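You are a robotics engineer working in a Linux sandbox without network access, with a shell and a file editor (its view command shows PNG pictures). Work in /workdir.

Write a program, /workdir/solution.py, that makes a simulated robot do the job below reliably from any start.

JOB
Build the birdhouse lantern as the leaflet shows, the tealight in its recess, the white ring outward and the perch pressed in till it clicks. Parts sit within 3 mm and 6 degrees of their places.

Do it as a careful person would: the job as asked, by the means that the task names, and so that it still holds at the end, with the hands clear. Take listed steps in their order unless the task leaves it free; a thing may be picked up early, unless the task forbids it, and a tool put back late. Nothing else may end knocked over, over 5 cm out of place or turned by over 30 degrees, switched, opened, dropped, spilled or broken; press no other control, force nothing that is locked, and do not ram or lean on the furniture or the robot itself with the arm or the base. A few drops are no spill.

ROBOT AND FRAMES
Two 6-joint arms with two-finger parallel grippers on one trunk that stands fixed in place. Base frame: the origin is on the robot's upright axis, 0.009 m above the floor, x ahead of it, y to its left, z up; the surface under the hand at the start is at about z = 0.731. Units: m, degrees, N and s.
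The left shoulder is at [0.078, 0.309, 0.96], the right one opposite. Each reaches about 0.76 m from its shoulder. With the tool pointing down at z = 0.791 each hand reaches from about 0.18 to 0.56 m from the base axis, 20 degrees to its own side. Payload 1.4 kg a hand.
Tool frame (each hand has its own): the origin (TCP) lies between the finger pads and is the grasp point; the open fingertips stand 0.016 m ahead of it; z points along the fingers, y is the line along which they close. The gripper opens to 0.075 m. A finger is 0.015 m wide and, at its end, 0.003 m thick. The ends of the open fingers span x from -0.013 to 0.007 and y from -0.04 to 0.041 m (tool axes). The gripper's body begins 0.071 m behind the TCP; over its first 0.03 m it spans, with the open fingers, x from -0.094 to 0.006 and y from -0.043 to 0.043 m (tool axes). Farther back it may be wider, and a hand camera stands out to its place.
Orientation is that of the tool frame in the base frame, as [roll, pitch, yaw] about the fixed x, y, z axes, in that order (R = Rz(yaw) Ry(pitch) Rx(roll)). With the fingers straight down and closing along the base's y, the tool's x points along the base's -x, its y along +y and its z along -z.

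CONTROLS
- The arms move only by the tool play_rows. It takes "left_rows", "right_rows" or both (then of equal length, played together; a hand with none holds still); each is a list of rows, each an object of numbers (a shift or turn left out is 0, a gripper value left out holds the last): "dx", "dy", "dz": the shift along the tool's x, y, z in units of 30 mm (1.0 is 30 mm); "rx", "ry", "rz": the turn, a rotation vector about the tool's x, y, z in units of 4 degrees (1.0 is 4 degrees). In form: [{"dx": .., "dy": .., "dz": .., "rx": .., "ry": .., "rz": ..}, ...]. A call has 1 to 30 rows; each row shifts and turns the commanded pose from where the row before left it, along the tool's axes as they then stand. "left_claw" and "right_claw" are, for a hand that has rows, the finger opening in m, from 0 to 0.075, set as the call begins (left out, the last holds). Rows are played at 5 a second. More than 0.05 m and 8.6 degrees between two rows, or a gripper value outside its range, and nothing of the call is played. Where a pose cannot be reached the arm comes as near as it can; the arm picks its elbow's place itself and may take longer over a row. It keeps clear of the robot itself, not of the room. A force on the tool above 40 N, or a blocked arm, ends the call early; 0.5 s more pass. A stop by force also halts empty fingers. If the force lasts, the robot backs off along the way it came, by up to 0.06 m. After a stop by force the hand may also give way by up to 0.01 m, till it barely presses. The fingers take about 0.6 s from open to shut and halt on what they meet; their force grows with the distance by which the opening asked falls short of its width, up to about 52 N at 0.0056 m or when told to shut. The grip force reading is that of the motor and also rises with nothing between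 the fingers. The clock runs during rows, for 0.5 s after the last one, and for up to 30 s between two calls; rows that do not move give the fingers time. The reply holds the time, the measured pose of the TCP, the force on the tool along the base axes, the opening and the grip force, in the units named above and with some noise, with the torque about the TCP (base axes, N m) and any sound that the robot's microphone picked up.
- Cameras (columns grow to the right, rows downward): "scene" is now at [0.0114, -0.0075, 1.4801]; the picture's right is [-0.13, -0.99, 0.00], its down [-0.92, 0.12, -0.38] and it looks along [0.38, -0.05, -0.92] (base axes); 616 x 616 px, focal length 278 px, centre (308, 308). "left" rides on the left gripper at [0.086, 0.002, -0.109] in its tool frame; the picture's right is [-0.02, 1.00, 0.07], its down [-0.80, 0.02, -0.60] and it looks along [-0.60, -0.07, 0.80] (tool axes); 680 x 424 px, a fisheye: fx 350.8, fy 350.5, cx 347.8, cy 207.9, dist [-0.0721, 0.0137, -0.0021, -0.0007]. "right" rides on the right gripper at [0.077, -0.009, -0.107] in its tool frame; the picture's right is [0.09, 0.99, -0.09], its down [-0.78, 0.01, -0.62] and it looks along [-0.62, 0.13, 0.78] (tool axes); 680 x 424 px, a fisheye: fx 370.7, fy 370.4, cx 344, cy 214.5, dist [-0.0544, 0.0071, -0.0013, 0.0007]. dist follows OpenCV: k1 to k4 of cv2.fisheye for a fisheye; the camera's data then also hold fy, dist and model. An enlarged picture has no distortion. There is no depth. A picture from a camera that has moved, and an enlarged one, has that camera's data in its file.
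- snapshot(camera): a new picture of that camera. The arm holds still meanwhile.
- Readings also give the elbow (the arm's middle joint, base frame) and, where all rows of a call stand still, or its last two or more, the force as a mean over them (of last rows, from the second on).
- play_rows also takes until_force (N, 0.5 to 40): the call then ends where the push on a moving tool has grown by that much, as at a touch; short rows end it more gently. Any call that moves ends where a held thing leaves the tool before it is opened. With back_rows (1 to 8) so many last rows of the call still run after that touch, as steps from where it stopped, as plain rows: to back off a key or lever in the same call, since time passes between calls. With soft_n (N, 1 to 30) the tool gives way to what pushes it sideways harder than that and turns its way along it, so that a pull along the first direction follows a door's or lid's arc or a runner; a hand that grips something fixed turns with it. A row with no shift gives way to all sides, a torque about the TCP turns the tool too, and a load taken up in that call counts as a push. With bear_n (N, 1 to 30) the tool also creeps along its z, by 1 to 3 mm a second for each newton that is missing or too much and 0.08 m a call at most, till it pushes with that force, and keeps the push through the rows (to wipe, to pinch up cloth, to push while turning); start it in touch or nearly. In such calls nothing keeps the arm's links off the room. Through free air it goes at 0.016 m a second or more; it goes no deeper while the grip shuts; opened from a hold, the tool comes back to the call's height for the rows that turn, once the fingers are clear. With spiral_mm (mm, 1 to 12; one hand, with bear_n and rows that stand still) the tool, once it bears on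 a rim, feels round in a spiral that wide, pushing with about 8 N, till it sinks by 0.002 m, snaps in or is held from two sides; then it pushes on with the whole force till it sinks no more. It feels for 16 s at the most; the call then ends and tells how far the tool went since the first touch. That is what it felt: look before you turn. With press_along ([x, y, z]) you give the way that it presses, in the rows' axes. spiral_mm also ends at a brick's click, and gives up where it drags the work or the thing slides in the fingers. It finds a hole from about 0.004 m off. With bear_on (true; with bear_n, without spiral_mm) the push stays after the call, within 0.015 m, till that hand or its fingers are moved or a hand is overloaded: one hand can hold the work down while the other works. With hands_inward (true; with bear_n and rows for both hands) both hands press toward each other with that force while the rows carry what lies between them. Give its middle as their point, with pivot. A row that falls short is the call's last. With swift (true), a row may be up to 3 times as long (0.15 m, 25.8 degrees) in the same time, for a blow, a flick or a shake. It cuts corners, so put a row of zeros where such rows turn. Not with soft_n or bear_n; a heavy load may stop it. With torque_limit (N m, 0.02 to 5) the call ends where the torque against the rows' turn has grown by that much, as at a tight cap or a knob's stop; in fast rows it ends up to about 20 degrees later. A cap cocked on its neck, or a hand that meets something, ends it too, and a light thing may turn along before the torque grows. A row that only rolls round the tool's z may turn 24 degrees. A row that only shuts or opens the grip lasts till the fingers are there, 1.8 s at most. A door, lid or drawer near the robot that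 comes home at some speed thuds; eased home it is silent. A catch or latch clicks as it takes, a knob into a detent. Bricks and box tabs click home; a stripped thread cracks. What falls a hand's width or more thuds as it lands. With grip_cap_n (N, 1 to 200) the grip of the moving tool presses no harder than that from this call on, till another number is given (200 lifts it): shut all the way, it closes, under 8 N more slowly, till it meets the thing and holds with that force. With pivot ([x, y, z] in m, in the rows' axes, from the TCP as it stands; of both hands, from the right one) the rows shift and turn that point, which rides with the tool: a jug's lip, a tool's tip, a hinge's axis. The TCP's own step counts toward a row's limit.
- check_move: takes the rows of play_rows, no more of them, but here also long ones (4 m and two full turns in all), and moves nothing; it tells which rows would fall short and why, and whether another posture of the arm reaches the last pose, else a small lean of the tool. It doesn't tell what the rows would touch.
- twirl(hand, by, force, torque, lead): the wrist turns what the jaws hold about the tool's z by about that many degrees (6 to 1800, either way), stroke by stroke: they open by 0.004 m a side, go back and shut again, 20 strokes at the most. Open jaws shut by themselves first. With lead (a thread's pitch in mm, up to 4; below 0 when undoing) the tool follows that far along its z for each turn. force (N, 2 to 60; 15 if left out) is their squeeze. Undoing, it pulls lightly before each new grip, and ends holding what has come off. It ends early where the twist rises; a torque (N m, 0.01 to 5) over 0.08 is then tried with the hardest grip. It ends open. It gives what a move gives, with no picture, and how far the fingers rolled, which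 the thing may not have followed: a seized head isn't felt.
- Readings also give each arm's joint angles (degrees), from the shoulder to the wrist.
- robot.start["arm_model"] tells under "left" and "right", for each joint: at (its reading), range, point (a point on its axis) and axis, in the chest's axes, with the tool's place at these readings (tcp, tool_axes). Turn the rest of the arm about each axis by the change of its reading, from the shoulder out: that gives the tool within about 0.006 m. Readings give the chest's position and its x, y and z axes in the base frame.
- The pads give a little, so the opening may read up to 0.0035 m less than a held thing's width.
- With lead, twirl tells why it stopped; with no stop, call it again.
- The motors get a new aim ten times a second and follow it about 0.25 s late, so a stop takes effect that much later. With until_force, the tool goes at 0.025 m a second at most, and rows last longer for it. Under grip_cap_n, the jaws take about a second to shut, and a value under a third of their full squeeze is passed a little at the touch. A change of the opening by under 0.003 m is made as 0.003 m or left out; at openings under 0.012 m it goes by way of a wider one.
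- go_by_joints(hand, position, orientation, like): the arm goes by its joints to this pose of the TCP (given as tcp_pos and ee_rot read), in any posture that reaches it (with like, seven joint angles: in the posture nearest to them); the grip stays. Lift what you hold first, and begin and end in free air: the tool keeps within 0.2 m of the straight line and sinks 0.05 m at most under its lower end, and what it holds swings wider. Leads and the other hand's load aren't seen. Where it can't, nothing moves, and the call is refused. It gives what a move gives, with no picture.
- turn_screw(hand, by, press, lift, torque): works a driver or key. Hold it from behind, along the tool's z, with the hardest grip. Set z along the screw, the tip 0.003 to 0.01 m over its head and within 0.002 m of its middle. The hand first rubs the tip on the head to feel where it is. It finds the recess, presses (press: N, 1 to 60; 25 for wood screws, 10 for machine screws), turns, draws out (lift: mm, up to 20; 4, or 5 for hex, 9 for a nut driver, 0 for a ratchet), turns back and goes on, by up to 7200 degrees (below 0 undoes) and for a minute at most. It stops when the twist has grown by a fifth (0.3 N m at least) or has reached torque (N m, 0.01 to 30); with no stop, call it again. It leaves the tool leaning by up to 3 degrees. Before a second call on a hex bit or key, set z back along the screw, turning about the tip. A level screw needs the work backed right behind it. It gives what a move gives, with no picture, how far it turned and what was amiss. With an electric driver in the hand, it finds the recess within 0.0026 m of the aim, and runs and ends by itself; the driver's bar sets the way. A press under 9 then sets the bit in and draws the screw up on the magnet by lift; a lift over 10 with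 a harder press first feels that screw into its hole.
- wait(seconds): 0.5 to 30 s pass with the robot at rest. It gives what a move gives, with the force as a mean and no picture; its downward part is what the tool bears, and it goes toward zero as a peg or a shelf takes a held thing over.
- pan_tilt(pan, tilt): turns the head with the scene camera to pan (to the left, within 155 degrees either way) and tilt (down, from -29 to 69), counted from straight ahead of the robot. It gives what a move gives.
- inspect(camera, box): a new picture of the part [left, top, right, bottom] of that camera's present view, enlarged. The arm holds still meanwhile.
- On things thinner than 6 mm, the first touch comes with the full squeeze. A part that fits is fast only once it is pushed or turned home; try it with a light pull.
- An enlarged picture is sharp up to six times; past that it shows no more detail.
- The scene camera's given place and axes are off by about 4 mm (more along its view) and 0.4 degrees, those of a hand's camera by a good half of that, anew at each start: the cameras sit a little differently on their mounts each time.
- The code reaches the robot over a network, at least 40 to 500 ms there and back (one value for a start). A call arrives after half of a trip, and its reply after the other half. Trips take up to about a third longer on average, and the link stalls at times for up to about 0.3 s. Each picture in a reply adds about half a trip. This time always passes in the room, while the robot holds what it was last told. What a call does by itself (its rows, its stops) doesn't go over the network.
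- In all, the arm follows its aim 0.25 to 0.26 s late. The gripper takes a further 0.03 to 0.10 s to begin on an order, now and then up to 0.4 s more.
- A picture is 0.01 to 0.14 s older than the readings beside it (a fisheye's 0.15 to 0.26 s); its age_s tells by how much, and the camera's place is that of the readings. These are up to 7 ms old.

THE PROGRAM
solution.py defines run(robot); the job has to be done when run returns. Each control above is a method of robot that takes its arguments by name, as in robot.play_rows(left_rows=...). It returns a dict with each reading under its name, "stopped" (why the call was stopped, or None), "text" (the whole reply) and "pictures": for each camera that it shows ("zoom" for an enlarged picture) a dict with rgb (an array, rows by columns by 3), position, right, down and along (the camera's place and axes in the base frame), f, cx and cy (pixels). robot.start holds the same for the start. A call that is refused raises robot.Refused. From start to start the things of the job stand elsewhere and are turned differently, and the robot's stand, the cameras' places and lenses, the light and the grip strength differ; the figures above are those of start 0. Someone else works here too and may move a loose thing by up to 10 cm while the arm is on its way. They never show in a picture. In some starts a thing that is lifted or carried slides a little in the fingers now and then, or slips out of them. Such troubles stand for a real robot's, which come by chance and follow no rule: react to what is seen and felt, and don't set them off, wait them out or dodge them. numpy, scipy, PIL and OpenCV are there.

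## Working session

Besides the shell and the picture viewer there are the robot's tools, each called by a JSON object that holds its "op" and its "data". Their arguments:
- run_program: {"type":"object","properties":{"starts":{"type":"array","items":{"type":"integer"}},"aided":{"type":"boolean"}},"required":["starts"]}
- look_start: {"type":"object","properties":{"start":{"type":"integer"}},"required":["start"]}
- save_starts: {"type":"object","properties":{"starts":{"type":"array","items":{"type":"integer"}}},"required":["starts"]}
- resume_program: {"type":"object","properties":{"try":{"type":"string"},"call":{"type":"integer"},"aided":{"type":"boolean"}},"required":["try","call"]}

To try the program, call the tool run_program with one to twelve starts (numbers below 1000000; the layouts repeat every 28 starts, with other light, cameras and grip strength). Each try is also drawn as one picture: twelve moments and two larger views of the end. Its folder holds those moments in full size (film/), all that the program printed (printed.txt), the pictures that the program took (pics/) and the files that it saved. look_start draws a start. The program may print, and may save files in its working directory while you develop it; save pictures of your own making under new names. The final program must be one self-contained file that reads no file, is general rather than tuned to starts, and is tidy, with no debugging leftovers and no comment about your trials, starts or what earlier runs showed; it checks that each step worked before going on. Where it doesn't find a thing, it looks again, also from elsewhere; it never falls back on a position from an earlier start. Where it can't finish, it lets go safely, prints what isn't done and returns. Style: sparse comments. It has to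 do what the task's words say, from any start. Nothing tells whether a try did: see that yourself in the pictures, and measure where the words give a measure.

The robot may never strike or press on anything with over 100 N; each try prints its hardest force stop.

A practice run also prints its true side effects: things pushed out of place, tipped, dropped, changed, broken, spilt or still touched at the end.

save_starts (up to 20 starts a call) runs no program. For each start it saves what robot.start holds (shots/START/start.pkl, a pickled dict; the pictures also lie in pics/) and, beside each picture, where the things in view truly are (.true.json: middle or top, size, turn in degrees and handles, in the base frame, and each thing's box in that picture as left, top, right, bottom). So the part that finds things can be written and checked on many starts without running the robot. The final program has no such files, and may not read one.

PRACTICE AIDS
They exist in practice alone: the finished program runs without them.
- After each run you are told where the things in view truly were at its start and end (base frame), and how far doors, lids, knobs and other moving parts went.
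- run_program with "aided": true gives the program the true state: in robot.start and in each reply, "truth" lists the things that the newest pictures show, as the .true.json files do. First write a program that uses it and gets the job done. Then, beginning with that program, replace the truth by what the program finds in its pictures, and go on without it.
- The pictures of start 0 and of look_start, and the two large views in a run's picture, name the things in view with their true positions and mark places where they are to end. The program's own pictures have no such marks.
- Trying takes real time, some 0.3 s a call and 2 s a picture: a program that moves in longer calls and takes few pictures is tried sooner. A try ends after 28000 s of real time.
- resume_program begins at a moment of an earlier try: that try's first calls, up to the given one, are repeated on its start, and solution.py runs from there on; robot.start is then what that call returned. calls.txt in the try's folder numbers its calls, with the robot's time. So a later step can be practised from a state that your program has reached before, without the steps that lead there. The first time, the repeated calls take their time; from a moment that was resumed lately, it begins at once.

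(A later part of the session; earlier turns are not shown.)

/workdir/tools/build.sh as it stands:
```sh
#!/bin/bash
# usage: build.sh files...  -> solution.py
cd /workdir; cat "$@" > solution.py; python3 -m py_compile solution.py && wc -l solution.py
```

```bash
cd /workdir && sed -n 1,420p src/i_job.py
```

```text
# ---------------------------------------------------------------- the job

ORDER = ("tealight", "post", "low wall", "entrance wall", "gable wall", "perch", "roof", "bird")
TIPS = {"post": [(0, 0, -11)], "low wall": [(-34, 0, 0), (34, 0, 0)], "gable wall": [(-42, 0, 0), (42, 0, 0)],
        "entrance wall": [(-42, 0, 0), (42, 0, 0)], "roof": [(0, -42, 53), (0, 42, 53)], "perch": [(7, 0, 0)]}
PECKS = np.array([(0, 0)] * 4 + [(0, 1), (0, -1), (1, 0), (-1, 0), (0, 0), (0, 0), (0, 2), (0, -2)]) * 0.0006
MOST_SETBACKS, MOST_REPEATS, MOST_DRAGS, MOST_PUSH = 30, 6, 4, 31


def squeeze_for(part):
    return 6 if part.kind == "tealight" else 200


def tips_of(part):
    """The points of a part that go into its place first."""
    return np.array(TIPS.get(part.kind, [(0, 0, 0)])) * part.scale / 1000


def alike(A, B, within):
    """Whether two poses agree that closely, with a degree counting as a millimetre."""
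    return norm(gap(A, B).reshape(2, 3) * [[1], [0.001 / DEG]]).max() < within


def sits_in(part, seat):
    miss = gap(seat.T, part.T)
    return norm(miss[:3]) < 0.0028 and norm(miss[3:] * (1, 1, part.kind != "tealight")) < 6 * DEG


class Job:
    def __init__(self, robot):
        self.site = Site(robot)
        self.planner, self.mishaps = Planner(self.site), (Trouble, robot.Refused, ValueError)
        self.floor, self.front, self.hold, self.drags = None, 0, None, collections.Counter()

    # ---- where things belong

    def seats(self, kind):
        """The places for parts of that kind, each as the group of its equally good seats."""
        front, (wall,), (roof,) = self.front, self.site.all_of("entrance wall"), self.site.all_of("roof")
        parent = {"perch": wall, "bird": roof}.get(kind, self.floor)
        spots = {
            "tealight": [[(0, 0, 10.5, yaw) for yaw in range(0, 360, 45)]],
            "post": [[(x, y, 16, 180 + 90 * k)] for k, (x, y) in enumerate(SOCKETS)],
            "low wall": [[(x, 0, 16, yaw) for yaw in (90, -90)] for x in (50, -50)],
            "entrance wall": [[(0, 42 * front, 16, 90 + 90 * front)]],
            "gable wall": [[(0, -42 * front, 16, yaw) for yaw in (0, 180)]],
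            "perch": [[(0, -2, 40, 90)]],
            "roof": [[(0, 0, 86.9, yaw) for yaw in (0, 180)]],
            "bird": [[(0, 0, 63.2, 0 if wall.T[:3, 0] @ roof.T[:3, 0] > 0 else 180)]],
        }[kind]
        rolls = pose(R=turn(np.arange(0, 360, 60 if kind == "perch" else 360)[:, None] * DEG * X))
        return [[Part(kind, spot(*place, parent.scale) @ roll, parent.scale, parent) for place in group for roll in rolls]
                for group in spots]

    def house(self):
        return self.site.riders(self.floor)

    def loose(self, kind):
        return [part for part in self.site.all_of(kind) if self.floor not in part.chain]

    def free_seats(self, kind):
        return [group for group in self.seats(kind)
                if all(norm(part.origin - group[0].origin) > 0.01 for part in self.house() if part.kind == kind)]

    def next_plan(self, kind):
        loose, free = self.loose(kind), self.free_seats(kind)
        table = self.planner.plans([p for p in loose if p.held] or [p for p in loose if not p.lost] or loose, free)
        matchings = [[row[k] for row, k in zip(table, order)] for order in itertools.permutations(range(len(free)), len(table))]
        return min(min(matchings, key=lambda plans: sum(min(p.cost, 15) for p in plans)), key=lambda p: p.cost)

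    def rehearse(self, front):
        """The cost of the last steps with the entrance on that side of the floor."""
        self.front, total = front, 0
        before = [(part, part.parent, part.seat) for part in self.site.parts]
        for kind in ORDER[3:]:
            total += min(self.next_plan(kind).cost, 30)
            (part,), seat = self.site.all_of(kind), self.seats(kind)[0][0]
            part.parent, part.seat = seat.parent, seat.seat
        for part, parent, seat in before:
            part.parent, part.seat = parent, seat
        return total

    # ---- moving and taking

    def travel(self, arm, T):
        if norm(gap(arm.T, T)) > 0.002:
            if arm.play(self.planner.route(arm, T))["stopped"]:
                raise Trouble(f"the {arm.hand} arm met something on its way")
            arm.aim = nudged(arm.aim, 0.3 * gap(arm.aim, arm.read))

    def make_way(self, arm, focus, stations):
        """Sends the other hand to where it can watch the focus while this one goes through the stations."""
        self.travel(arm.other, self.planner.lookout(arm.other, focus, np.array([arm.T, *stations])))

    def park(self):
        for arm in sorted(self.site.arms, key=lambda arm: -arm.origin[2]):
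            swing, lift = (35, -5) if arm.load else (82, -20)
            self.travel(arm, tool_at(arm.hand, np.array([swing * SIDE[arm.hand], lift, -2 - lift, -20, 0, 0]) * DEG))

    def close_in(self, arm, part):
        """Looks at a part that the arm is about to touch."""
        if part.held:
            seen = self.site.look([part], self.site.arms, False, [part])
        else:
            seen = self.site.look(self.site.riders(part.chain[-1]), [arm], True, [part])
        if seen.get(part, 0) < SEEN:
            self.miss(part, f"the {part.kind} is not where it was")

    def miss(self, part, reason):
        if not part.held:
            part.lose()
        raise Trouble(reason)

    def take(self, arm, part, grasps, k, skew=(0, 0)):
        """Brings the open fingers round the part and shuts them."""
        def goal(short=0.0):
            T = self.planner.floored(grasps.skewed(part, k, *skew)[0])
            return T @ pose(-Z * short) if held else backed(T, short)

        held, yaw, self.hold = part.held, skew[0], grasps.T[k]
        arm.grip(grasps.skewed(part, k, *skew)[1])
        self.travel(arm, goal(STANDOFF))
        self.close_in(arm, part)
        if not alike(arm.T, goal(STANDOFF), 0.025):
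            raise Surprise(f"the {part.kind} has shifted")
        arm.move(goal(0.025))
        self.site.look([part], self.site.arms if held else [arm], False)
        arm.steer(goal())
        if abs(yaw) > 6 * DEG:
            arm.grip(0, 7)
        arm.grip(0, squeeze_for(part))
        if not max(grasps.widths[k] - 0.0045, 0.001) < arm.opening < grasps.widths[k] + 0.004 + 0.03 * abs(yaw):
            self.miss(part, f"the fingers missed the {part.kind}")
        if part.kind in WALLS and not held:
            part.chain[-1].put(skewed(part.chain[-1].T, apply(part.T, grasps.contacts[k]), yaw))
        part.lodge(arm, inverse(self.planner.floored(part.T @ self.hold)) @ part.T)

    def fetch(self, plan):
        """Picks the part up and passes it on as planned. Gives the arm that then holds it."""
        arm, part, grasps = plan.arm, plan.part, plan.grasps
        self.hold = grasps.T[plan.holds[0]]
        if part.parent is not arm:
            places = [part] if plan.meetings else [part, plan.seat]
            self.make_way(arm, entry_of(plan.seat), [place.T @ self.hold for place in places])
            rack = part.parent
            self.take(arm, part, grasps, plan.holds[0], plan.skew)
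            if rack:
                self.tug(arm, rack)
            arm.move(shifted(arm.T, Z * LIFT), 0.007)
            for seat, *_ in self.seats(part.kind):
                self.draw_back(arm, seat)
            self.check_hold(arm)
        for k, meeting in zip(plan.holds[1:], plan.meetings):
            self.make_way(arm, meeting[:3, 3], [meeting])
            self.travel(arm, meeting)
            self.take(arm.other, part, grasps, k)
            arm.grip(arm.opening + SPARE)
            arm.move(arm.T @ pose(-Z * STANDOFF))
            arm = arm.other
            self.check_hold(arm)
        return arm

    def check_hold(self, arm, setting=()):
        """Finds how the part sits in the hand: by its own camera, or by all of them in a setting of other parts."""
        part = arm.load
        seen = self.site.look([*setting, part], self.site.arms if setting else [arm], bool(setting), [part])
        if seen.get(part, 1) < SEEN or not alike(inverse(part.seat), self.hold, 0.01):
            raise Surprise(f"the {part.kind} does not sit in the hand as planned")

    # ---- rearranging

    def tug(self, arm, rack):
        tools, start = self.planner.tug(arm, rack), arm.T
        if len(tools):
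            for T in tools:
                arm.move(T, 0.003)
            arm.move(nudged(arm.T, 0.05 * gap(arm.T, start)), 0.003)
            rack.put(nudged(rack.T, gap(rack.T, arm.T @ inverse(start) @ rack.T) * (1, 1, 0, 0, 0, 1)))

    def set_down(self, arm, place):
        part = arm.load
        self.make_way(arm, place.origin, [place.T @ self.hold])
        self.travel(arm, shifted(place.T, Z * HOVER) @ inverse(part.seat))
        self.check_hold(arm, [self.floor])
        self.release(arm, place)
        self.close_in(arm, part)

    def release(self, arm, place):
        arm.steer(shifted(place.T, Z * 0.006) @ inverse(arm.load.seat))
        arm.move(shifted(place.T, -Z * 0.002) @ inverse(arm.load.seat), 0.002)
        arm.load.lodge(None, place.seat)
        arm.grip(arm.opening + SPARE)
        arm.move(backed(arm.T, STANDOFF))

    def lay_aside(self, arm):
        """Lays the arm's load on the bench however it hangs in the fingers."""
        part, place = arm.load, self.planner.free_place(arm)
        above = shifted(place.T, Z * HOVER) @ inverse(part.seat)
        self.make_way(arm, place.origin, [above])
        self.travel(arm, above)
        self.release(arm, place)
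        part.lose()

    def drag(self, arm, root, T, shift):
        """Slides a thing over the bench by a fingertip on its top."""
        touch = Body(inverse(root.T) @ T, root)
        self.make_way(arm, root.middle, [T, swept(arm.hand, T, shift)])
        arm.grip(0)
        self.travel(arm, shifted(T, Z * HOVER))
        self.close_in(arm, root)
        arm.steer(shifted(touch.T, Z * 0.003))
        lead = lead_for(arm.hand, arm.read, 2 * unit(shift) - 5 * Z) - np.r_[Z, 0 * Z] * 0.004
        arm.play(nudged(arm.aim, np.linspace(0.2, 1, 5)[:, None] * lead))
        arm.play(swept(arm.hand, arm.aim, np.linspace(0, 1, 30)[:, None] * shift))
        arm.play(nudged(arm.aim, np.linspace(0.2, 1, 5)[:, None] * gap(arm.aim, shifted(arm.read, Z * HOVER))))
        root.seat = shifted(root.seat, shift)
        self.review()

    def bring_nearer(self, plan):
        """Slides the part to where it is easier to take. Tells whether there was such a place."""
        part, root, planner = plan.part, plan.part, self.planner
        if part.parent or part.askew or plan.cost < 2 * DRAG_COST or self.drags[root] >= MOST_DRAGS:
            return False
        home, grasps = root.seat, Grasps(part)

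        def after(shift, cost):
            root.seat = shifted(home, shift)
            result, root.seat = cost(), home
            return result + 10 * norm(shift)

        def picking():
            return min(planner.picks(arm, part, grasps)[0].min() for arm in self.site.arms)

        best, choice = plan.cost, None
        for shift in sorted(planner.shifts(root), key=lambda shift: after(shift, picking))[:8]:
            cost = DRAG_COST + after(shift, lambda: self.next_plan(part.kind).cost)
            if cost > best + 1:
                break
            for share, more in ((1, 0), (0.5, DRAG_COST)):
                if cost + more < best:
                    extra, arm, T = planner.drag(root, share * shift)
                    if cost + more + extra / 2 < best:
                        best, choice = cost + more + extra / 2, (arm, root, T, share * shift)
        if choice:
            self.drags[root] += 1
            self.drag(*choice)
        return bool(choice)

    # ---- putting in

    def aim_for(self, seat):
        """Sets a wall's seat between the grooves as the posts truly stand."""
        if seat.kind in WALLS:
            posts = [part for part in self.house() if part.kind == "post"]
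            grooves = np.concatenate([post.place([(0.008, 0, 0.08), (0, 0.008, 0.08)]) for post in posts])
            a, b = (grooves[norm(grooves - tip).argmin()] for tip in apply(seat.T, tips_of(seat)))
            seat.put(upright((a + b) / 2 - Z * depth_of(seat), np.arctan2(*(b - a)[1::-1])))

    def watch(self, arm, seat, touching=False):
        """Looks at the house and the held part. Gives how far the part's tips are from their places.

        The perch is mostly hidden at its hole, so it counts as firm in the hand.
        """
        part, firm = arm.load, seat.kind == "perch"
        seen = self.site.look([*self.house(), part], self.site.arms, not touching, [] if firm else [part], touching)
        self.aim_for(seat)
        misses = apply(part.T, tips_of(part)) - apply(seat.T, tips_of(part))
        self.site.reckon()
        if max(seen.pop(part, 0), firm) < SEEN or max(seen.values(), default=0) < SEEN:
            raise Trouble(f"the {part.kind} or its place is not where it should be")
        if not alike(inverse(part.seat), self.hold, 0.013):
            raise Surprise(f"the {part.kind} has slid in the hand")
        return misses

    def peck(self, arm, seat):
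        """Lines the held part up with its place and sets it a little way in, again and again till it goes."""
        part, depth, way = arm.load, depth_of(seat), way_out(seat)
        across = 2 * np.array([np.cross(Z, way), Z]) if part.kind == "perch" else seat.T[:3, :2].T
        dip, drift = min(0.007, 0.8 * depth), np.zeros(3)
        for offset in PECKS:
            aside, tips = offset @ across - drift, apply(part.seat, tips_of(part))
            arm.steer(tool_for(part, seat, depth + 0.005), tips)
            self.watch(arm, seat)
            arm.steer(shifted(tool_for(part, seat, depth + 0.0015), aside), tips, 0.0003, 6)
            inside = shifted(tool_for(part, seat, depth - dip), aside)
            if arm.move(inside, 0.0012, until_force=7)["stopped"]:
                arm.ease(*unit(across))
                arm.move(shifted(arm.T, -way * 0.002), 0.001)
            misses = self.watch(arm, seat, True)
            if (misses @ way).max() < depth - 0.4 * dip:
                return
            drift = np.clip(0.8 * drift + 0.45 * np.cross(way, np.cross(misses.mean(0), way)), -0.002, 0.002)
            arm.move(shifted(arm.T, way * 0.005), 0.003)
        raise Trouble(f"the {part.kind} does not go in")

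    def lower(self, arm, seat, slide):
        """Takes the part down into its place in stages, easing it sideways where it binds."""
        part, depth = arm.load, depth_of(seat)
        self.make_way(arm, entry_of(seat), [tool_for(part, seat, height) for height in (0, depth + HOVER)])
        self.travel(arm, tool_for(part, seat, depth + HOVER))
        self.watch(arm, seat)
        self.peck(arm, seat)
        for height in np.arange(depth - 0.02, slide + 0.008, -0.022):
            arm.ease(seat.T[:3, 1])
            arm.move(tool_for(part, seat, height), 0.005, until_force=9)
        for _ in range(5):
            arm.move(tool_for(part, seat, slide - 0.0005), 0.003, until_force=9)
            if self.watch(arm, seat, True)[:, 2].max() < slide + 0.0025:
                return
            arm.ease(seat.T[:3, 0], seat.T[:3, 1])
        raise Trouble(f"the {part.kind} sticks")

    def back_up(self, arm, seat):
        """Sets the arm's shut fingers against the gable wall, right behind the perch. Gives their place on it."""
        (wall,), way = self.site.all_of("gable wall"), way_out(seat)
        cost, T = self.planner.backing(arm, seat, [*self.site.things, arm.other])
        if not np.isfinite(cost):
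            raise Trouble("the house can't be held from behind")
        back = Body(inverse(wall.T) @ T, wall)
        arm.grip(0)
        self.travel(arm, shifted(back.T, -way * HOVER))
        self.watch(arm.other, seat)
        arm.steer(shifted(back.T, -way * 0.0015))
        return back

    def squeeze(self, arm, seat, back):
        """Lets both hands push harder and harder along the perch's line. Tells whether it clicked."""
        arms, ways = (arm, arm.other), np.outer((-1, 1), way_out(seat))
        for step in range(30):
            if step % 3 == 2:
                self.watch(arm, seat, True)
            errors = np.array([gap(arm.T, tool_for(arm.load, seat, 0)), gap(arm.other.T, back.T)])
            errors[:, :3] -= ways * (errors[:, :3] * ways).sum() / 2
            reply = arm.play(*([nudged(a.aim, 0.7 * error + lead_for(a.hand, a.read, 1.8 * way))]
                               for a, error, way in zip(arms, errors, ways)))
            if "click" in reply["text"] or "snap" in reply["text"]:
                return True
            if reply["stopped"] or (arm.force - arm.other.force) @ ways[1] > 2 * MOST_PUSH:
                break
        return False

    def press(self, arm, seat):
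        """Pushes the perch home while the other hand backs the house."""
        part, depth, way = arm.load, depth_of(seat), way_out(seat)
        shown = shifted(tool_for(part, seat, depth + HOVER), Z * SHOWN)
        self.make_way(arm, (shown @ part.seat)[:3, 3], [shown])
        self.travel(arm, shown)
        self.check_hold(arm, self.house())
        self.travel(arm, tool_for(part, seat, depth + HOVER))
        back = self.back_up(arm.other, seat)
        try:
            self.peck(arm, seat)
            clicked = self.squeeze(arm, seat, back)
        finally:
            arm.play(*(nudged(a.aim, np.linspace(0.1, 1, 10)[:, None] * gap(a.aim, a.read)) for a in (arm, arm.other)))
            arm.other.move(shifted(arm.other.T, -way * HOVER))
        if not clicked:
            raise Trouble("the perch did not click")

    def draw_back(self, arm, seat):
        """Takes a held part that is at its place out of it again."""
        if arm.load:
            way, step = way_out(seat), gap(arm.load.T, drawn_out(seat, depth_of(seat) + HOVER))[:3]
            if step @ way > 0 and norm(np.cross(step, way)) < 0.02:
                arm.move(shifted(arm.T, way * (step @ way)), 0.006)

    def put_in(self, arm, seat, slide):
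        part = arm.load
        try:
            if part.kind == "perch":
                self.press(arm, seat)
            else:
                self.lower(arm, seat, slide)
        except Trouble:
            self.draw_back(arm, seat)
            raise
        part.lodge(seat.parent, seat.seat, seat.seat)
        arm.grip(arm.opening + SPARE - 0.003)
        arm.move(backed(arm.T, 0.035))
        for again in (False, True):
            if again:
                part.seat = seat.seat
                self.make_way(arm.other, part.middle, [])
            seen = self.site.look(self.house(), self.site.arms, again, [part])
            if part.kind == "perch" or seen.get(part, 0) > SEEN and sits_in(part, seat):
                return
        self.miss(part, f"the {part.kind} did not stay in its place")

    # ---- searching

    def surveys(self, first):
        """The given survey, then those that the hands' cameras make from above the bench."""
        yield first
        for arm in [arm for arm in self.site.arms if not arm.load]:
            for swing in np.array([20, -15, -50]) * SIDE[arm.hand] * DEG:
                with contextlib.suppress(Trouble):
                    self.travel(arm, upright(arm_base(arm.hand), swing) @ pose(X * 0.42, DOWN))
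                    yield from self.site.glance(arm)
            self.park()

    def hunt(self, part, scene):
        """Searches for a lost part, first in the scene camera's survey. What has lain still all along can't be it."""
        found = [(FOUND, None)]
        for survey in self.surveys(scene):
            survey.unchanged = functools.partial(scene.same_as, self.site.first_survey) if part.haunts else None
            for batch in survey.sightings(part):
                found = best_first(found + batch)
                if found[0][0] > SURE:
                    return found[0][1]
        return found[0][1]

    def review(self):
        """Backs off and finds out how things stand."""
        for arm in self.site.arms:
            if not arm.load and arm.squeezing and arm.opening > 0.001:
                arm.grip(arm.opening + 0.012)
        self.park()
        scene = self.site.recheck()
```

```bash
cd /workdir && sed -n 420,500p src/i_job.py; tools/build.sh src/*.py exp/hook.py; cat tools/sum.sh tools/part.sh
```

```text
        scene = self.site.recheck()
        for part in [part for part in self.site.parts if part.lost]:
            if match := self.hunt(part, scene):
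                part.lodge(match.parent, match.seat)
                part.askew, part.signs = match.askew, match.signs
                scene.blockers.append(part)

    # ---- the course of the work

    def step(self, kind):
        """Does the next thing that gets a part of this kind nearer to its place."""
        if all(part.lost for part in self.loose(kind)):
            raise Trouble(f"the {kind} is not to be found")
        if kind == "entrance wall" and not self.front:
            self.front = min((1, -1), key=self.rehearse)
        plan = self.next_plan(kind)
        if self.bring_nearer(plan):
            return
        if not np.isfinite(plan.cost):
            if plan.part.held:
                self.lay_aside(plan.part.parent)
            raise Trouble(f"there is no way to take the {kind} to its place")
        try:
            arm = self.fetch(plan)
            if plan.seat.parent:
                self.put_in(arm, plan.seat, plan.slide)
                self.planner.flops.clear()
            else:
                self.set_down(arm, plan.seat)
        except Trouble as trouble:
            if not isinstance(trouble, Surprise):
                self.planner.flops.append(self.hold)
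            raise

    def undone(self):
        return [kind for kind in ORDER if not self.floor or self.loose(kind)]

    def build(self):
        self.park()
        self.site.find_kit()
        self.floor = self.site.parts[0]
        for arm in self.site.arms:
            self.site.calibrate(arm)
        setbacks, sure = collections.Counter(), not any(part.lost for part in self.site.parts)
        while self.undone() or not sure:
            try:
                if sure:
                    self.step(self.undone()[0])
                    sure = bool(self.undone())
                else:
                    self.review()
                    sure = True
            except self.mishaps as mishap:
                print("Setback:", mishap)
                setbacks[str(mishap)] += 1
                if setbacks[str(mishap)] > MOST_REPEATS or setbacks.total() > MOST_SETBACKS:
                    raise
                sure = isinstance(mishap, Surprise)

    def stand_down(self):
        """Empties the hands and takes them clear of the bench."""
        for arm in self.site.arms:
            with contextlib.suppress(*self.mishaps):
                if arm.load:
                    self.lay_aside(arm)
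                elif arm.squeezing:
                    arm.grip(arm.opening + 0.012)
        with contextlib.suppress(*self.mishaps):
            self.park()


def run(robot):
    job = Job(robot)
    try:
        job.build()
    except job.mishaps as mishap:
        print("Giving up:", mishap)
    finally:
        job.stand_down()
    print("Not in place: " + ", ".join(job.undone()) if job.undone() else "The lantern is built.")
2558 solution.py
#!/bin/bash
# sum.sh <start|folder>... : only plans, setbacks, stops
for s in "$@"; do d=$(ls -d /workdir/runs/*_start$s /workdir/runs/$s 2>/dev/null | tail -1); echo "== $(basename $d)"
python3 - $d/log.txt <<'PY'
import sys,re
out=[];L=0;reach=0
for l in open(sys.argv[1]):
    l=l.rstrip()
    if m:=re.match(r' L(\d+)',l): L=int(m[1])
    elif m:=re.match(r'PLAN c(\d+) t\d+ cpu\d+ (...).*? ([\d.]+) (l|r)\w+ (\[\[.*\]\]) pitch (\S+) (\S+) skew (\S+) slide (\S+)',l):
        out.append('|L%d %s%s %s%s%s'%(L+1,m[2],m[3],m[4],'>'*m[5].count('], ['),(' sk'+m[8] if m[8]!='0/0' else '')+'_'*('RELAY' in l)))
    elif 'out of reach :' in l:
        j=re.search(r'joint (\d)',l); t='J'+(j[1] if j else '?')
        if out[-1]!=t: out.append(t)
    elif l.startswith('  !'):
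        t=re.sub(r'stopped in row \d+ \(\w+ hand\): the force on the tool changed by.*got','',l).strip()
        if len(t)>7: out.append(t[:90])
    elif l.startswith(('   miss','   press','  grip','  view','front')): pass
    else: out.append(('@L%d '%L if l.startswith(('Setback','TROUBLE')) else '')+l.strip()[:110])
print(' '.join(out))
PY
done
#!/bin/bash
# part.sh start from to
/workdir/tools/log.sh $1 | awk -v a=$2 -v b=$3 '/^ L[0-9]/{n=substr($1,2)+0} n>=a&&n<=b' | sed 's/stopped in row \([0-9]*\) (\(.\)[a-z]* hand): the force on the tool changed.*/touch r\1/' | awk '/^   miss/{sub(/^ +miss/," M"); printf "%s",$0; next} {printf "\n%s",$0}' | sed 's/ | /|/g'; echo
```

```bash
cd /workdir && cat src/h_plan.py | head -270
```

```text
# ---------------------------------------------------------------- grasps

def around(a, b, step):
    return [a * np.cos(t) + b * np.sin(t) for t in np.arange(0, 360, step) * DEG]


def mirrored(*holds):
    return [((side * x, side * y, z), *rest) for (x, y, z), *rest in holds for side in ((1, -1) if x or y else (1,))]


def edgewise(x, width, heights):
    return (X, -X), mirrored(*(((x, 0, z), width, 1, 5) for z in heights))


# closing axes, and for each: the point of contact, the width there, how far the fingertips pass it (mm), and a cost
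GABLE_FACES = ((Y, -Y), mirrored(((0, 0, 106), 4, 10, 0), ((0, 0, 12), 4, 10, 0.5), ((16, 0, 98), 4, 9, 0.3),
                                 ((31, 0, 91), 4, 9, 0.8), ((32, 0, 60), 4, 9, 0.5), ((32, 0, 20), 4, 9, 0.7)))
HOLDS = {
    "tealight": [(around(X, Y, 15), [((0, 0, 13), 38, 5, 0), ((0, 0, 15.5), 38, 5, 0.1), ((0, 0, 18), 38, 5, 0.3)])],
    "post": [(around(X, Y, 90), [((0, 0, 70), 20, 10, 0), ((0, 0, 56), 20, 6, 0.2), ((0, 0, 38), 20, 6, 0.5),
                                 ((0, 0, 12), 20, 6, 0.5)])],
    "low wall": [((Y, -Y), mirrored(((0, 0, 70), 4, 9, 0), ((0, 0, 11), 4, 10, 0.5), ((14, 0, 72), 4, 8, 0.3),
                                    ((25, 0, 72), 4, 8, 0.8), ((26, 0, 40), 4, 8, 0.5), ((25, 0, 12), 4, 8, 0.7))),
                 edgewise(25.3, 21.8, (50, 54))],
    "gable wall": [GABLE_FACES, edgewise(29.2, 29.6, (70, 74))],
    "entrance wall": [GABLE_FACES, edgewise(28, 32, (70, 74))],
    "perch": [((Y, -Y), [((-32, 0, 0), 15, 5, 0)])],
    "roof": [((X, -X), mirrored(((0, 0, 69), 16, 8, 0), ((0, 38, 69), 16, 8, 2.5))),
             *((unit([(0.7 * side, 0, 1), (-0.7 * side, 0, -1)]), [((66 * side, 0, 9.7), 4.6, 8, 7)]) for side in (1, -1))],
    "bird": [((Y, -Y), [((3, 0, 29), 13, 8, 0), ((11, 0, 40), 13, 7, 0.5), ((-19, 0, 29), 13, 7, 0.8)]),
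             (unit([(0.35, 0, 1), (-0.35, 0, -1)]), [((-14, 0, 26), 16, 4.5, 1)])],
}
SPARE, STANDOFF, HOVER, SHOWN, LIFT, MOST_RAISE = 0.016, 0.045, 0.022, 0.1, 0.025, 0.0032
# how deep each part goes into its place (mm), and how far it may slide home by itself (m)
DEPTHS = {"tealight": 5.5, "post": 11, "perch": 7, "roof": 14, "bird": 11} | dict.fromkeys(WALLS, 80)
SLIDES = {"tealight": (0.0015, 0.003)} | dict.fromkeys(WALLS, (0, 0.01, 0.02, 0.03))


class Grasps:
    """The ways to hold a part: tool poses in its frame, with their points of contact, widths and costs.

    The last one is the present grasp of a part that is held. Those like the flops, which failed, are shunned.
    """

    def __init__(self, part, flops=()):
        turns, points = zip(*((np.column_stack([np.cross(y, z), y, z]), point) for axes, points in HOLDS[part.kind]
                              for y in axes for z in [np.eye(3)[abs(y).argmin()]] for point in points))
        turns = (np.array(turns)[:, None] @ turn(np.arange(0, 360, 10)[:, None] * DEG * Y)).reshape(-1, 3, 3)
        contacts, widths, reach, costs = (np.repeat(np.array(column, float), 36, 0) for column in zip(*points))
        contacts, widths = contacts * part.scale / 1000, widths * part.scale / 1000
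        T = pose(contacts + turns[..., 2] * (reach[:, None] / 1000 - FINGERTIP) + turns[..., 0] * 0.002, turns)
        tight = (part.kind in WALLS) & (widths > 0.01)
        openings = widths + np.where(tight, 0.009, SPARE)
        middles, radii = hand_balls(openings)
        gaps = (part.at(np.eye(4)).distance(apply(T, middles)) - radii).min(1)
        k = np.flatnonzero(gaps > np.where(tight, -0.0007, 0.003))
        k = np.r_[k, k[-1]]
        self.T, self.contacts, self.widths, self.openings, self.costs = T[k], contacts[k], widths[k], openings[k], costs[k]
        if part.held:
            self.T[-1], self.openings[-1] = inverse(part.seat), part.parent.opening + SPARE
            self.contacts[-1] = apply(self.T[-1], Z * 0.008)
        self.shunned = np.zeros(len(k))
        for flop in flops:
            self.shunned += 1.5 * np.exp(-norm(gap(self.T, flop) / np.repeat([0.012, 25 * DEG], 3)) ** 2)

    def skewed(self, part, k, yaw, lean):
        """Tool poses and openings for grasps that turn the part about their contacts and lean it about its foot."""
        T = skewed(part.T @ pose(R=turn(X * lean)) @ self.T[k], apply(part.T, self.contacts[k]), yaw)
        return T, np.minimum(self.openings[k] + 0.057 * abs(yaw) + 2 * abs(lean) * self.contacts[k, 2], WIDE_OPEN)

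    def clashes(self, first, second):
        """The cost of two hands on the part at once, for each pair of these grasps."""
        i, j = np.meshgrid(first, second, indexing="ij")
        across = inverse(self.T[first])[:, None] @ self.T[second]
        cost = np.where((across[..., 2, 2] < 0.3) & (norm(self.contacts[i] - self.contacts[j]) > 0.018), 0.0, np.inf)
        for T, own, other in ((across, i, j), (inverse(across), j, i)):
            k = np.isfinite(cost)
            middles, radii = hand_balls(self.openings[other[k]])
            points, half = apply(T[k], middles), self.openings[own[k], None, None] * Y / 2
            gaps = [part.distance(points - side * half, 0.06) for part, side in zip(hand_parts(0), (1, -1, 0))]
            cost[k] += shortfall((np.min(gaps, 0) - radii).min(1), 0.004, 0.016)
        return cost

    def chains(self, first, last, changes, limit):
        """Promising sequences of grasps with their costs, given the costs of starting and of ending with each."""
        if not changes:
            return [((first + last).min(), [(first + last).argmin()])]
        if first.min() + last.min() >= limit:
            return []
        a, b = (cheapest(costs, 60 // changes ** 2) for costs in (first, last + self.costs))
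        if changes == 1:
            stages, cost = (a, b), first[a, None] + self.clashes(a, b)
        else:
            m = np.arange(0, len(self.T) - 1, 2)
            stages, between = (a, m, b), (self.costs + self.shunned)[m]
            cost = (first[a, None] + self.clashes(a, m) + between)[..., None] + self.clashes(m, b)
        cost = cost + (last + self.costs)[b]
        order = np.argsort(cost, axis=None)[np.arange(1, 30) ** 2 // 3 % cost.size]
        return [(cost.flat[k], [stage[i] for stage, i in zip(stages, np.unravel_index(k, cost.shape))]) for k in order]


def cheapest(costs, count):
    return np.argsort(costs)[:min(np.isfinite(costs).sum(), count)]


def backed(T, distance):
    """The tool drawn back from T along its fingers and upward."""
    return shifted(T, unit(Z - 1.5 * T[..., :3, 2]) * distance)


def shortfall(value, least, enough):
    """A cost that rises from 0 to 1 as the value falls from enough to least, and is endless below that."""
    return np.where(value < least, np.inf, np.clip((enough - value) / (enough - least), 0, 1) ** 2)


def posture_cost(hand, T):
    room = joint_room(hand, T)
    return 1.5 * shortfall(room, 3 * DEG, 20 * DEG) + 3 * shortfall(room, 3 * DEG, 10 * DEG)


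def way_out(seat):
    return -seat.T[:3, 0] if seat.kind == "perch" else Z


def drawn_out(seat, distance):
    """The pose of a part that is this far short of its seat."""
    return shifted(seat.T, way_out(seat) * distance)


def depth_of(part):
    return DEPTHS[part.kind] * part.scale / 1000


def entry_of(seat):
    """The point where a part passes into its place."""
    return drawn_out(seat, depth_of(seat) + 0.005)[:3, 3]


def tool_for(part, seat, distance):
    """The pose of the tool that holds the part this far short of its seat."""
    return drawn_out(seat, distance) @ inverse(part.seat)


def skewed(T, centre, angle):
    return pose(centre, turn(Z * angle)) @ shifted(T, -centre)


def swept(hand, T, shift):
    """The tool T with its fingertips shifted over the bench, turned as far as the arm swings."""
    tip = apply(T, Z * FINGERTIP)
    a, b = (unit((point - arm_base(hand)) * (1, 1, 0)) for point in (tip, tip + shift))
    return shifted(skewed(T, tip, np.cross(a, b)), shift)


def attitudes(heading, dip, roll):
    return Rotation.from_euler("ZYZ", np.c_[heading, 90 + dip, roll], degrees=True).as_matrix()


# ---------------------------------------------------------------- plans and routes

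HANDOVER_COST, RELAY_COST, DRAG_COST, TUG_COST = 3.5, 2.5, 2.5, 4
RELAYED = ("tealight", "perch", "roof")
# how far a rack may be left turned, and how far for a while (degrees)
RACK_TURNS = {"post rack": (9, 9), "wall rack": (21, 38)}
MOST_RACK_TURN, SLOT_PLAY = 26 * DEG, 5.5 * DEG


@dataclasses.dataclass
class Plan:
    """How a part gets to a seat: the arm that picks it up, the grasps in turn, and where it changes hands."""

    cost: float
    part: Part
    grasps: Grasps = None
    arm: Arm = None
    holds: tuple = ()
    meetings: tuple = ()
    skew: tuple = (0, 0)
    seat: Part = None
    slide: float = 0.0


class Planner:
    def __init__(self, site):
        self.site, self.flops = site, []

    def gaps(self, arm, T, opening, things):
        """The free space around each ball of the arm with its tool at T, and the balls' radii."""
        (middles, radii), (limbs, girths) = hand_balls(opening), limb_balls(arm.hand, T)
        points, radii = np.concatenate([apply(T, middles), limbs[:, 3:]], 1), np.r_[radii, girths[3:]]
        return self.distance(points, things) - radii, radii

    def distance(self, points, things):
        found = points[..., 2] - self.site.level
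        for thing in (*things, *self.site.clutter):
            found = np.minimum(found, thing.distance(points))
        return found

    def cost(self, arm, stations, opening, things):
        """The cost of each way of taking the tool through the stations: endless if out of reach or blocked."""
        cost = np.max([posture_cost(arm.hand, T) for T in stations], 0)
        crowding, opening = np.zeros(len(cost)), np.broadcast_to(opening, len(cost))
        for T in stations:
            k = np.flatnonzero(np.isfinite(cost + crowding))
            if len(k):
                gaps, radii = self.gaps(arm, T[k], opening[k], things)
                crowding[k] = np.maximum(crowding[k], 0.7 * shortfall(gaps[:, radii < 0.005].min(1), 0.0003, 0.004)
                                         + 2.5 * shortfall(gaps[:, radii > 0.005].min(1), 0.004, 0.03))
        return cost + crowding

    def floored(self, T):
        """The tool at T, raised a little if its fingertips would meet the bench."""
        height = apply(T, FINGERTIPS)[..., 2].min(-1) - self.site.level
        return shifted(T, np.clip(0.0014 - height, 0, MOST_RAISE)[..., None] * Z)

    def approach(self, T):
        """The stations of a tool that picks something up at T, or sets it down there."""
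        return [self.floored(T), backed(T, 0.02), backed(T, STANDOFF), shifted(T, Z * LIFT)]

    def skews(self, part):
        """The turns and leans that the shutting fingers may give a part, with their costs. A rack turns along."""
        most, rate = {"tealight": (0, 0), "bird": (20, 0.6), "post": (15, 0.3)}.get(part.kind, (30, 0.3))
        yaws, leans = np.arange(-most, most + 1, 5) * DEG, [0]
        if part.parent:
            turned = gap(self.site.first_places[part.parent].T, part.parent.T)[5]
            yaws = yaws[(yaws == 0) | (abs(turned + yaws) < MOST_RACK_TURN)]
            if part.kind in WALLS:
                leans += [side * SLOT_PLAY - part.T[2, 1] for side in (1, -1)]
        return sorted((abs(yaw) / DEG * rate + 8 * abs(lean), (yaw, lean)) for yaw in yaws for lean in leans)

    def picks(self, arm, part, grasps):
        """For each grasp, the cost of picking the part up with it, and the skew that brings it into reach."""
        costs, skews = np.full(len(grasps.T), np.inf), np.zeros((len(grasps.T), 2))
        if part.held:
            costs[-1] = 0 if part.parent is arm else np.inf
            return costs, skews
        for extra, skew in self.skews(part):
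            k = np.flatnonzero((costs > extra) & (extra < costs.min() + 4))
            T, openings = grasps.skewed(part, k, *skew)
            cost = extra + self.cost(arm, self.approach(T), openings, self.site.standing)
            better = cost < costs[k]
            costs[k[better]], skews[k[better]] = cost[better], skew
        return costs + grasps.costs + grasps.shunned, skews

    def places(self, arm, seats, grasps, things):
        """For each grasp, the cost of putting the part in the best of the seats, that seat, and how far it slides."""
        ways, perch = list(itertools.product(seats, SLIDES.get(seats[0].kind, (0,)))), seats[0].kind == "perch"
        costs = np.full((len(ways), len(grasps.T)), np.inf)
        for cost, (seat, slide) in zip(costs, ways):
            k = np.flatnonzero(costs.min(0) > 60 * slide + 0.3)
            T, above = (drawn_out(seat, d) @ grasps.T[k] for d in (slide, depth_of(seat) + HOVER))
            sight = unit(apply(T, arm.lens.seat[:3, 3]) - seat.origin)
            stations = [T, above, backed(T, 0.035)] + [shifted(above, Z * SHOWN)] * perch
            cost[k] = (self.cost(arm, stations, grasps.openings[k] - 0.004, things) + 60 * slide + 0.6 * (1 + T[:, 2, 2])
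                       + (1.5 * (sight @ way_out(seat) < 0.3) if perch else shortfall(norm(sight[:, :2]), -0.1, 0.35)))
        if perch and np.isfinite(costs.min()):
            way, k = np.unravel_index(costs.argmin(), costs.shape)
            costs += self.backing(arm.other, seats[0], [*things, arm.at(ways[way][0].T @ grasps.T[k])])[0]
        return costs.min(0) + grasps.shunned, [ways[k] for k in costs.argmin(0)]

    def touches(self, arm, points, way, things):
        """Poses that set the shut fingertips on one of the points to push that way, with their costs."""
        R = attitudes(*grid(range(0, 360, 10), range(5, 81, 10), range(0, 360, 20)).T)
        R = R[R[:, :, 2] @ way > 0.1]
        tips = apply(pose(R=R), FINGERTIPS)
        T = pose(points[:, None] - tips[np.arange(len(R)), (tips @ way).argmax(1)], R).reshape(-1, 4, 4)
        T = np.random.default_rng(0).permutation(T[np.isfinite(posture_cost(arm.hand, T))])[:1200]
        stations = [shifted(T, -way * d) for d in (0.004, HOVER)]
```

```bash
cd /workdir && sed -n 271,510p src/h_plan.py
```

```text
        return self.cost(arm, stations, 0, things) + 0.7 * (1 - T[:, :3, 2] @ way), T

    def backing(self, arm, seat, things):
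        """The cost and the pose of setting the shut fingers against the house right behind the perch."""
        costs, T = self.touches(arm, seat.place([(0.088, 0, 0)]), way_out(seat), things)
        return (costs.min(), T[costs.argmin()]) if len(T) else (np.inf, None)

    def handover(self, giver, grasps, first, second):
        """The cost of handing the part from one grasp to the other, and the giving tool's pose for it."""
        taker, across = giver.other, inverse(grasps.T[first]) @ grasps.T[second]
        T = meeting_poses(giver.hand)
        cost = posture_cost(giver.hand, T) + posture_cost(taker.hand, T @ across)
        cost[apply(T @ across, -WRIST_TO_TCP)[:, 1] * SIDE[taker.hand] < 0.07] = np.inf
        T = T[cheapest(cost, 12)]
        cost = sum(self.cost(arm, [tool, tool @ pose(-Z * STANDOFF)], grasps.openings[k], self.site.standing)
                   for arm, tool, k in ((giver, T, first), (taker, T @ across, second)))
        return (cost.min(), T[cost.argmin()]) if len(T) else (np.inf, None)

    def relay(self, part, grasps, picks, places):
        """The plan to set the part down where it can best be taken anew, with the cost of its whole way."""
        things, rest = [t for t in self.site.things if t is not part], resting(part.kind, part.scale)[0]
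        x, y, yaw = grid(np.arange(0.26, 0.57, 0.05), np.arange(-0.4, 0.41, 0.05), np.arange(0, 360, 30) * DEG).T
        spots = pose(np.c_[x, y, 0 * x + self.site.level], turn(yaw[:, None] * Z)) @ rest
        points = apply(spots, part.shape.points[::3] * part.scale)
        free = np.min([thing.distance(points).min(1) for thing in things + self.site.clutter], 0) > 0.012
        spots = spots[free & self.site.on_bench(points).all(1)]
        middles, radii = hand_balls(grasps.openings)
        heights = (apply(rest @ grasps.T, middles)[..., 2] - radii).min(1)

        def visits(ways, drop=0.0):
            """For each spot, the cheapest of these grasps there: its cost, its arm and its number."""
            blocked, above = np.where(heights + drop < -MOST_RAISE, np.inf, 0), shifted(spots, Z * drop)
            options = [(costs[k], arm, k) for arm, costs in ways.items() for k in cheapest(costs + blocked, 5)]
            table = np.array([np.full(len(spots), np.inf)] + [
                cost + self.cost(arm, self.approach(above @ grasps.T[k])[::2], grasps.openings[k], things)
                for cost, arm, k in options])
            return table.min(0), [([None] + options)[i] for i in table.argmin(0)]

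        down, choices = visits({arm: costs for arm, (costs, _) in picks.items()}, 0.006 * part.held)
        total = RELAY_COST + down + visits({arm: costs + grasps.costs for arm, (costs, _) in places.items()})[0]
        if not np.isfinite(total).any():
            return Plan(np.inf, part)
        _, arm, k = choices[total.argmin()]
        return Plan(total.min(), part, grasps, arm, [k], (), picks[arm][1][k], part.at(spots[total.argmin()]))

    def free_place(self, arm):
        """A place on the bench where the arm can lay its load as it holds it."""
        part, things = arm.load, self.site.standing
        options = grid(np.arange(0.26, 0.57, 0.05), np.arange(-0.4, 0.41, 0.05), range(-60, 61, 30), (50, 70, 90), (-90, 0, 90))
        T = pose(options[:, :3] * (1, 1, 0), attitudes(*options[:, 2:].T))
        points, (middles, radii) = apply(T @ part.seat, part.shape.points * part.scale), hand_balls(arm.opening + SPARE)
        rise = self.site.level - np.minimum(points[..., 2].min(1), (apply(T, middles)[..., 2] - radii).min(1) - 0.005)
        T, points = shifted(T, rise[:, None] * Z), points[:, ::3] + rise[:, None, None] * Z
        crowded = np.min([thing.distance(points).min(1) for thing in things + self.site.clutter], 0) < 0.015
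        cost = 40 * points[..., 2].mean(1) + 20 * (crowded | ~self.site.on_bench(points).all(1))
        cost += self.cost(arm, self.approach(T), arm.opening + SPARE, things)
        if not np.isfinite(cost.min()):
            raise Trouble(f"there is no place for the {part.kind}")
        return part.at(T[cost.argmin()] @ part.seat)

    def plan(self, part, grasps, picks, places):
        """The cheapest way to the seat: straight there, by way of the bench, or changing hands once or twice."""
        best = Plan(np.inf, part)
        for changes, arm in itertools.product(range(1 if part.kind in RELAYED[:2] else 3), self.site.arms):
            (first, skews), (last, ways) = picks[arm], places[arm.other if changes == 1 else arm]
            for cost, holds in grasps.chains(first + HANDOVER_COST * changes, last, changes, best.cost):
                if cost >= best.cost - 0.2:
                    break
                pairs = zip((arm, arm.other), holds, holds[1:])
                meetings = [self.handover(giver, grasps, a, b) for giver, a, b in pairs]
                cost += sum(extra for extra, _ in meetings)
                if cost < best.cost:
                    best = Plan(cost, part, grasps, arm, holds, [T for _, T in meetings], skews[holds[0]], *ways[holds[-1]])
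        least = sum(min(costs.min() for costs, _ in ways.values()) for ways in (picks, places))
        if part.kind in RELAYED and best.cost > least + RELAY_COST:
            best = min(best, self.relay(part, grasps, picks, places), key=lambda plan: plan.cost)
        return best

    def plans(self, parts, seat_groups):
        """A table of plans for taking each of these like parts to each group of seats."""
        grasps, arms = Grasps(parts[0], self.flops), self.site.arms
        things = [thing for thing in self.site.things if [thing] != parts]
        picks = [{arm: self.picks(arm, part, grasps) for arm in arms} for part in parts]
        places = [{arm: self.places(arm, seats, grasps, things) for arm in arms} for seats in seat_groups]
        return [[self.plan(part, grasps, pick, place) for place in places] for part, pick in zip(parts, picks)]

    def shifts(self, root):
        """The shifts by which a thing can slide over the bench."""
        shifts = np.array([length * way for length in np.arange(0.03, 0.19, 0.03) for way in around(X, Y, 15)])
        points = root.place(root.shape.points)[:, None] + shifts * np.linspace(0, 1, 8)[:, None, None, None]
        others = [thing for thing in self.site.things if root not in thing.chain] + self.site.clutter
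        gaps = np.min([thing.distance(points) for thing in others], (0, 2))
        return shifts[(gaps.min(0) >= np.minimum(gaps[0], 0.004)) & self.site.on_bench(root.middle + shifts)]

    def drag(self, root, shift):
        """The cost of sliding a thing by a fingertip on its top, with the arm and its first pose."""
        height = root.place(root.shape.points)[:, 2].max() - root.middle[2]
        points = root.middle + [Z * height]
        if root.kind == "tealight":
            points = root.place(np.c_[ring(22, sides=8), np.full(8, 18.6)] / 1000)
            points = points[(points - root.middle) @ unit(shift) < 0.002]
        options, home = [], root.seat
        for arm in self.site.arms:
            costs, T = self.touches(arm, points, -Z, self.site.things)
            k = cheapest(costs, 200)
            costs, T = costs[k], T[k]
            for share in (0.3, 0.6, 1):
                root.seat = shifted(home, share * shift)
                costs += self.cost(arm, [shifted(swept(arm.hand, T, share * shift), Z * 0.004)], 0, self.site.things) / 4
            root.seat = home
            options += zip(costs, [arm] * len(T), T)
        return min(options, key=lambda option: option[0], default=(np.inf, None, None))

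    def tug(self, arm, rack):
        """Tool poses that move a rack by the part that is held in it, if that brings the rest into better reach.

        The rack goes back near its first place before it is empty.
        """
        first, home, things = self.site.first_places[rack].T, rack.seat, self.site.standing
        rest = {part: Grasps(part) for part in sorted(self.site.riders(rack), key=lambda p: -p.origin[0]) if part is not rack}
        others, (usual, most) = [t for t in things if rack not in t.chain] + self.site.clutter, RACK_TURNS[rack.kind]

        def burden(limit=np.inf):
            total = (14 if rest else 50) * (abs(gap(first, rack.T)[5]) > MOST_RACK_TURN)
            for part, grasps in rest.items():
                if total < limit:
                    total += min(25, *(self.picks(picker, part, grasps)[0].min() for picker in self.site.arms))
            return total

        best, choice = burden() - TUG_COST, ()
        shifts = [0 * X, *(0.018 * way for way in around(X, Y, 45)), *(0.036 * way for way in around(X, Y, 30))]
        steps = [gap(home, shifted(first @ upright(0 * Z, yaw * DEG), shift))
                 for shift in shifts for yaw in (*np.linspace(-usual, usual, 7), -most, most)]
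        for effort, step in sorted((norm(step * np.repeat([20, 2], 3)), tuple(step)) for step in steps):
            way = nudged(home, np.linspace(0, 1, 5)[:, None] * step)
            gaps = np.min([thing.distance(apply(way, rack.shape.points * rack.scale)) for thing in others], (0, 2))
            if effort < best and gaps.min() >= min(gaps[0], 0.004):
                rack.seat, tools = way[-1], way[1:] @ inverse(home) @ arm.T
                cost = effort + posture_cost(arm.hand, tools).max() / 4
                cost += self.cost(arm, self.approach(tools[-1:])[::3], arm.opening, things)[0] / 2
                cost += burden(best - cost)
                if cost < best:
                    best, choice = cost, tools
        rack.seat = home
        return choice

    def route(self, arm, T):
        """Commanded poses that take the tool to T clear of everything."""
        start, goal = (joints_of(arm.hand, read)[0] for read in (arm.aim, arm.setting(T)))
        swing, lift = np.eye(6)[:2] * DEG

        def freed(q):
            """The posture itself, and others with the hand higher, nearer, drawn back or swung out."""
            tool = tool_at(arm.hand, q)
            inward = unit((arm_base(arm.hand) - tool[:3, 3]) * (1, 1, 0))
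            poses = shifted(tool, np.array([Z * 0.05, Z * 0.11, Z * 0.06 + inward * 0.08, Z * 0.14 + inward * 0.14,
                                            -0.08 * tool[:3, 2]]))
            return [q, *joints_of(arm.hand, poses[joint_room(arm.hand, poses) > 0])[0], q - 15 * lift, q - 35 * lift,
                    q + (25 * SIDE[arm.hand] - 0.3 * q[0] / DEG) * swing]

        ways = [np.array([start, a, b, goal]) for a, b in itertools.product(freed(start), freed(goal))]
        ways += [np.array([start, a, (a + b) / 2 - 30 * lift, b, goal]) for _, a, b, _ in ways]
        ways.sort(key=lambda way: norm(np.diff(way, axis=0) * (1, 1, 1, 0.5, 0.5, 0.2)).sum())
        trials = []
        for way in ways:
            path = joint_path(arm.hand, way)
            trials.append((self.safety(arm, path, T), path))
            if trials[-1][0] > 0:
                break
        safety, path = best_first(trials)[0]
        if safety < -0.02:
            raise Trouble(f"no clear way for the {arm.hand} hand")
        return path[1:]

    def safety(self, arm, path, end):
        """By how much the path keeps more than the wanted distance, which is less near its ends."""
        dense = np.concatenate([nudged(path[:-1], gap(path[:-1], path[1:]) * t)[:, None] for t in (0, 0.5)], 1)
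        dense = np.concatenate([dense.reshape(-1, 4, 4), path[-1:]])
        T = nudged(dense, np.linspace(gap(path[0], arm.T), gap(path[-1], end), len(dense)))
        things = [thing for thing in self.site.things if thing is not arm.load] + [arm.other]
        gaps = self.gaps(arm, T, arm.opening, things)[0].min(1)
        if arm.load:
            points = apply(T @ arm.load.seat, arm.load.shape.points * arm.load.scale)
            gaps = np.minimum(gaps, self.distance(points, things).min(1))
        travelled = np.r_[0, np.cumsum(norm(gap(T[:-1], T[1:]) * np.repeat([1, 0.06], 3)))]
        first, last = np.minimum(gaps, 0.7 * gaps)[[0, -1]]
        wanted = np.minimum(first + 0.15 * travelled, last + 0.15 * (travelled[-1] - travelled))
        wanted = np.minimum(wanted - 0.003, 0.03)
        return (gaps - wanted).min() - 0.02 * (gaps < np.minimum(wanted, 0.003)).any()

    def lookout(self, arm, focus, stations):
        """A pose out of the other arm's way from which the arm's camera sees the focus."""
        side, eye = SIDE[arm.hand], self.site.head.origin
        swing, out, up, veer, roll = grid(np.arange(0, 81, 16) * DEG * side, (0.17, 0.24, 0.32), (-0.04, 0.02, 0.09),
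                                          (-0.5, 0, 0.5), np.arange(0, 360, 30) * DEG).T
        points = arm_base(arm.hand) + np.c_[out * np.cos(swing), out * np.sin(swing), up]
        z = unit(focus - points)
        y = unit(np.cross(Z, z))
        R = np.stack([np.cross(y, z), y, z], -1) @ turn(roll[:, None] * Z) @ turn(veer[:, None] * X + 0.35 * Y)
        T = np.concatenate([[arm.T], pose(points, R)])
        cost = posture_cost(arm.hand, T) + 2 * norm(T[:, :3, 3] - focus) + np.r_[-0.4, abs(veer)]
        sight = unit(apply(inverse(T), focus) - arm.lens.seat[:3, 3])
        cost += 5 * ((sight[:, 0] < -0.5) | (sight[:, 0] > -0.12) | (sight[:, 2] < 0.75))
        T, cost = T[np.isfinite(cost)], cost[np.isfinite(cost)]
        lenses = apply(T, arm.lens.seat[:3, 3])
        cost += np.any([part.hides(focus + 0 * lenses, lenses) for part in self.site.parts], 0)
        middles, radii = hand_balls(WIDE_OPEN)
        few, (limbs, girths) = (radii > 0.005) | (np.arange(len(radii)) % 5 == 0), limb_balls(arm.hand, T)
        points, radii = np.concatenate([apply(T, middles[few]), limbs[:, 4:]], 1), np.r_[radii[few], girths[4:]]
        others = np.concatenate([apply(stations, middles[few]), limb_balls(arm.other.hand, stations)[0][:, 7:]], 1)
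        cost += 4 * shortfall((KDTree(others.reshape(-1, 3)).query(points)[0] - radii).min(1), 0.06, 0.16)
        cost += 3 * shortfall((self.distance(points, self.site.things) - radii).min(1), 0.02, 0.045)
        for ray in unit(np.r_[stations[:, :3, 3], [focus]] - eye):
            cost += 0.6 * shortfall((norm(np.cross(points - eye, ray)) - radii).min(1) + 0.05, 0, 0.12)
        if not np.isfinite(cost.min()):
            raise Trouble(f"no free place for the {arm.hand} hand")
        return T[cost.argmin()]


@functools.cache
def meeting_poses(hand):
    """Tool poses at which this hand can offer a part to the other."""
    side = SIDE[hand]
    options = grid((0.32, 0.4), [0], (0.96, 1.03), np.arange(20, 140, 20) * -side, range(-20, 61, 20), range(0, 360, 30))
    T = pose(options[:, :3], attitudes(*options[:, 3:].T))
    return T[(posture_cost(hand, T) < 0.5) & (apply(T, -WRIST_TO_TCP)[:, 1] * side > 0.07)]


def joint_path(hand, postures):
    """Tool poses along straight lines between the postures, no farther apart than a row may be."""
    path = [tool_at(hand, postures[:1])]
    for a, b in zip(postures, postures[1:]):
        poses = tool_at(hand, np.linspace(a, b, 13))
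        steps = gap(poses[:-1], poses[1:]) * 12
        count = int(np.ceil(max(norm(steps[:, :3]).max() / 0.04, norm(steps[:, 3:]).max() / (7.5 * DEG)) - 1e-6))
        if count:
            path.append(tool_at(hand, np.linspace(a, b, count + 1)[1:]))
    return np.concatenate(path + [tool_at(hand, postures[-1:])])
```

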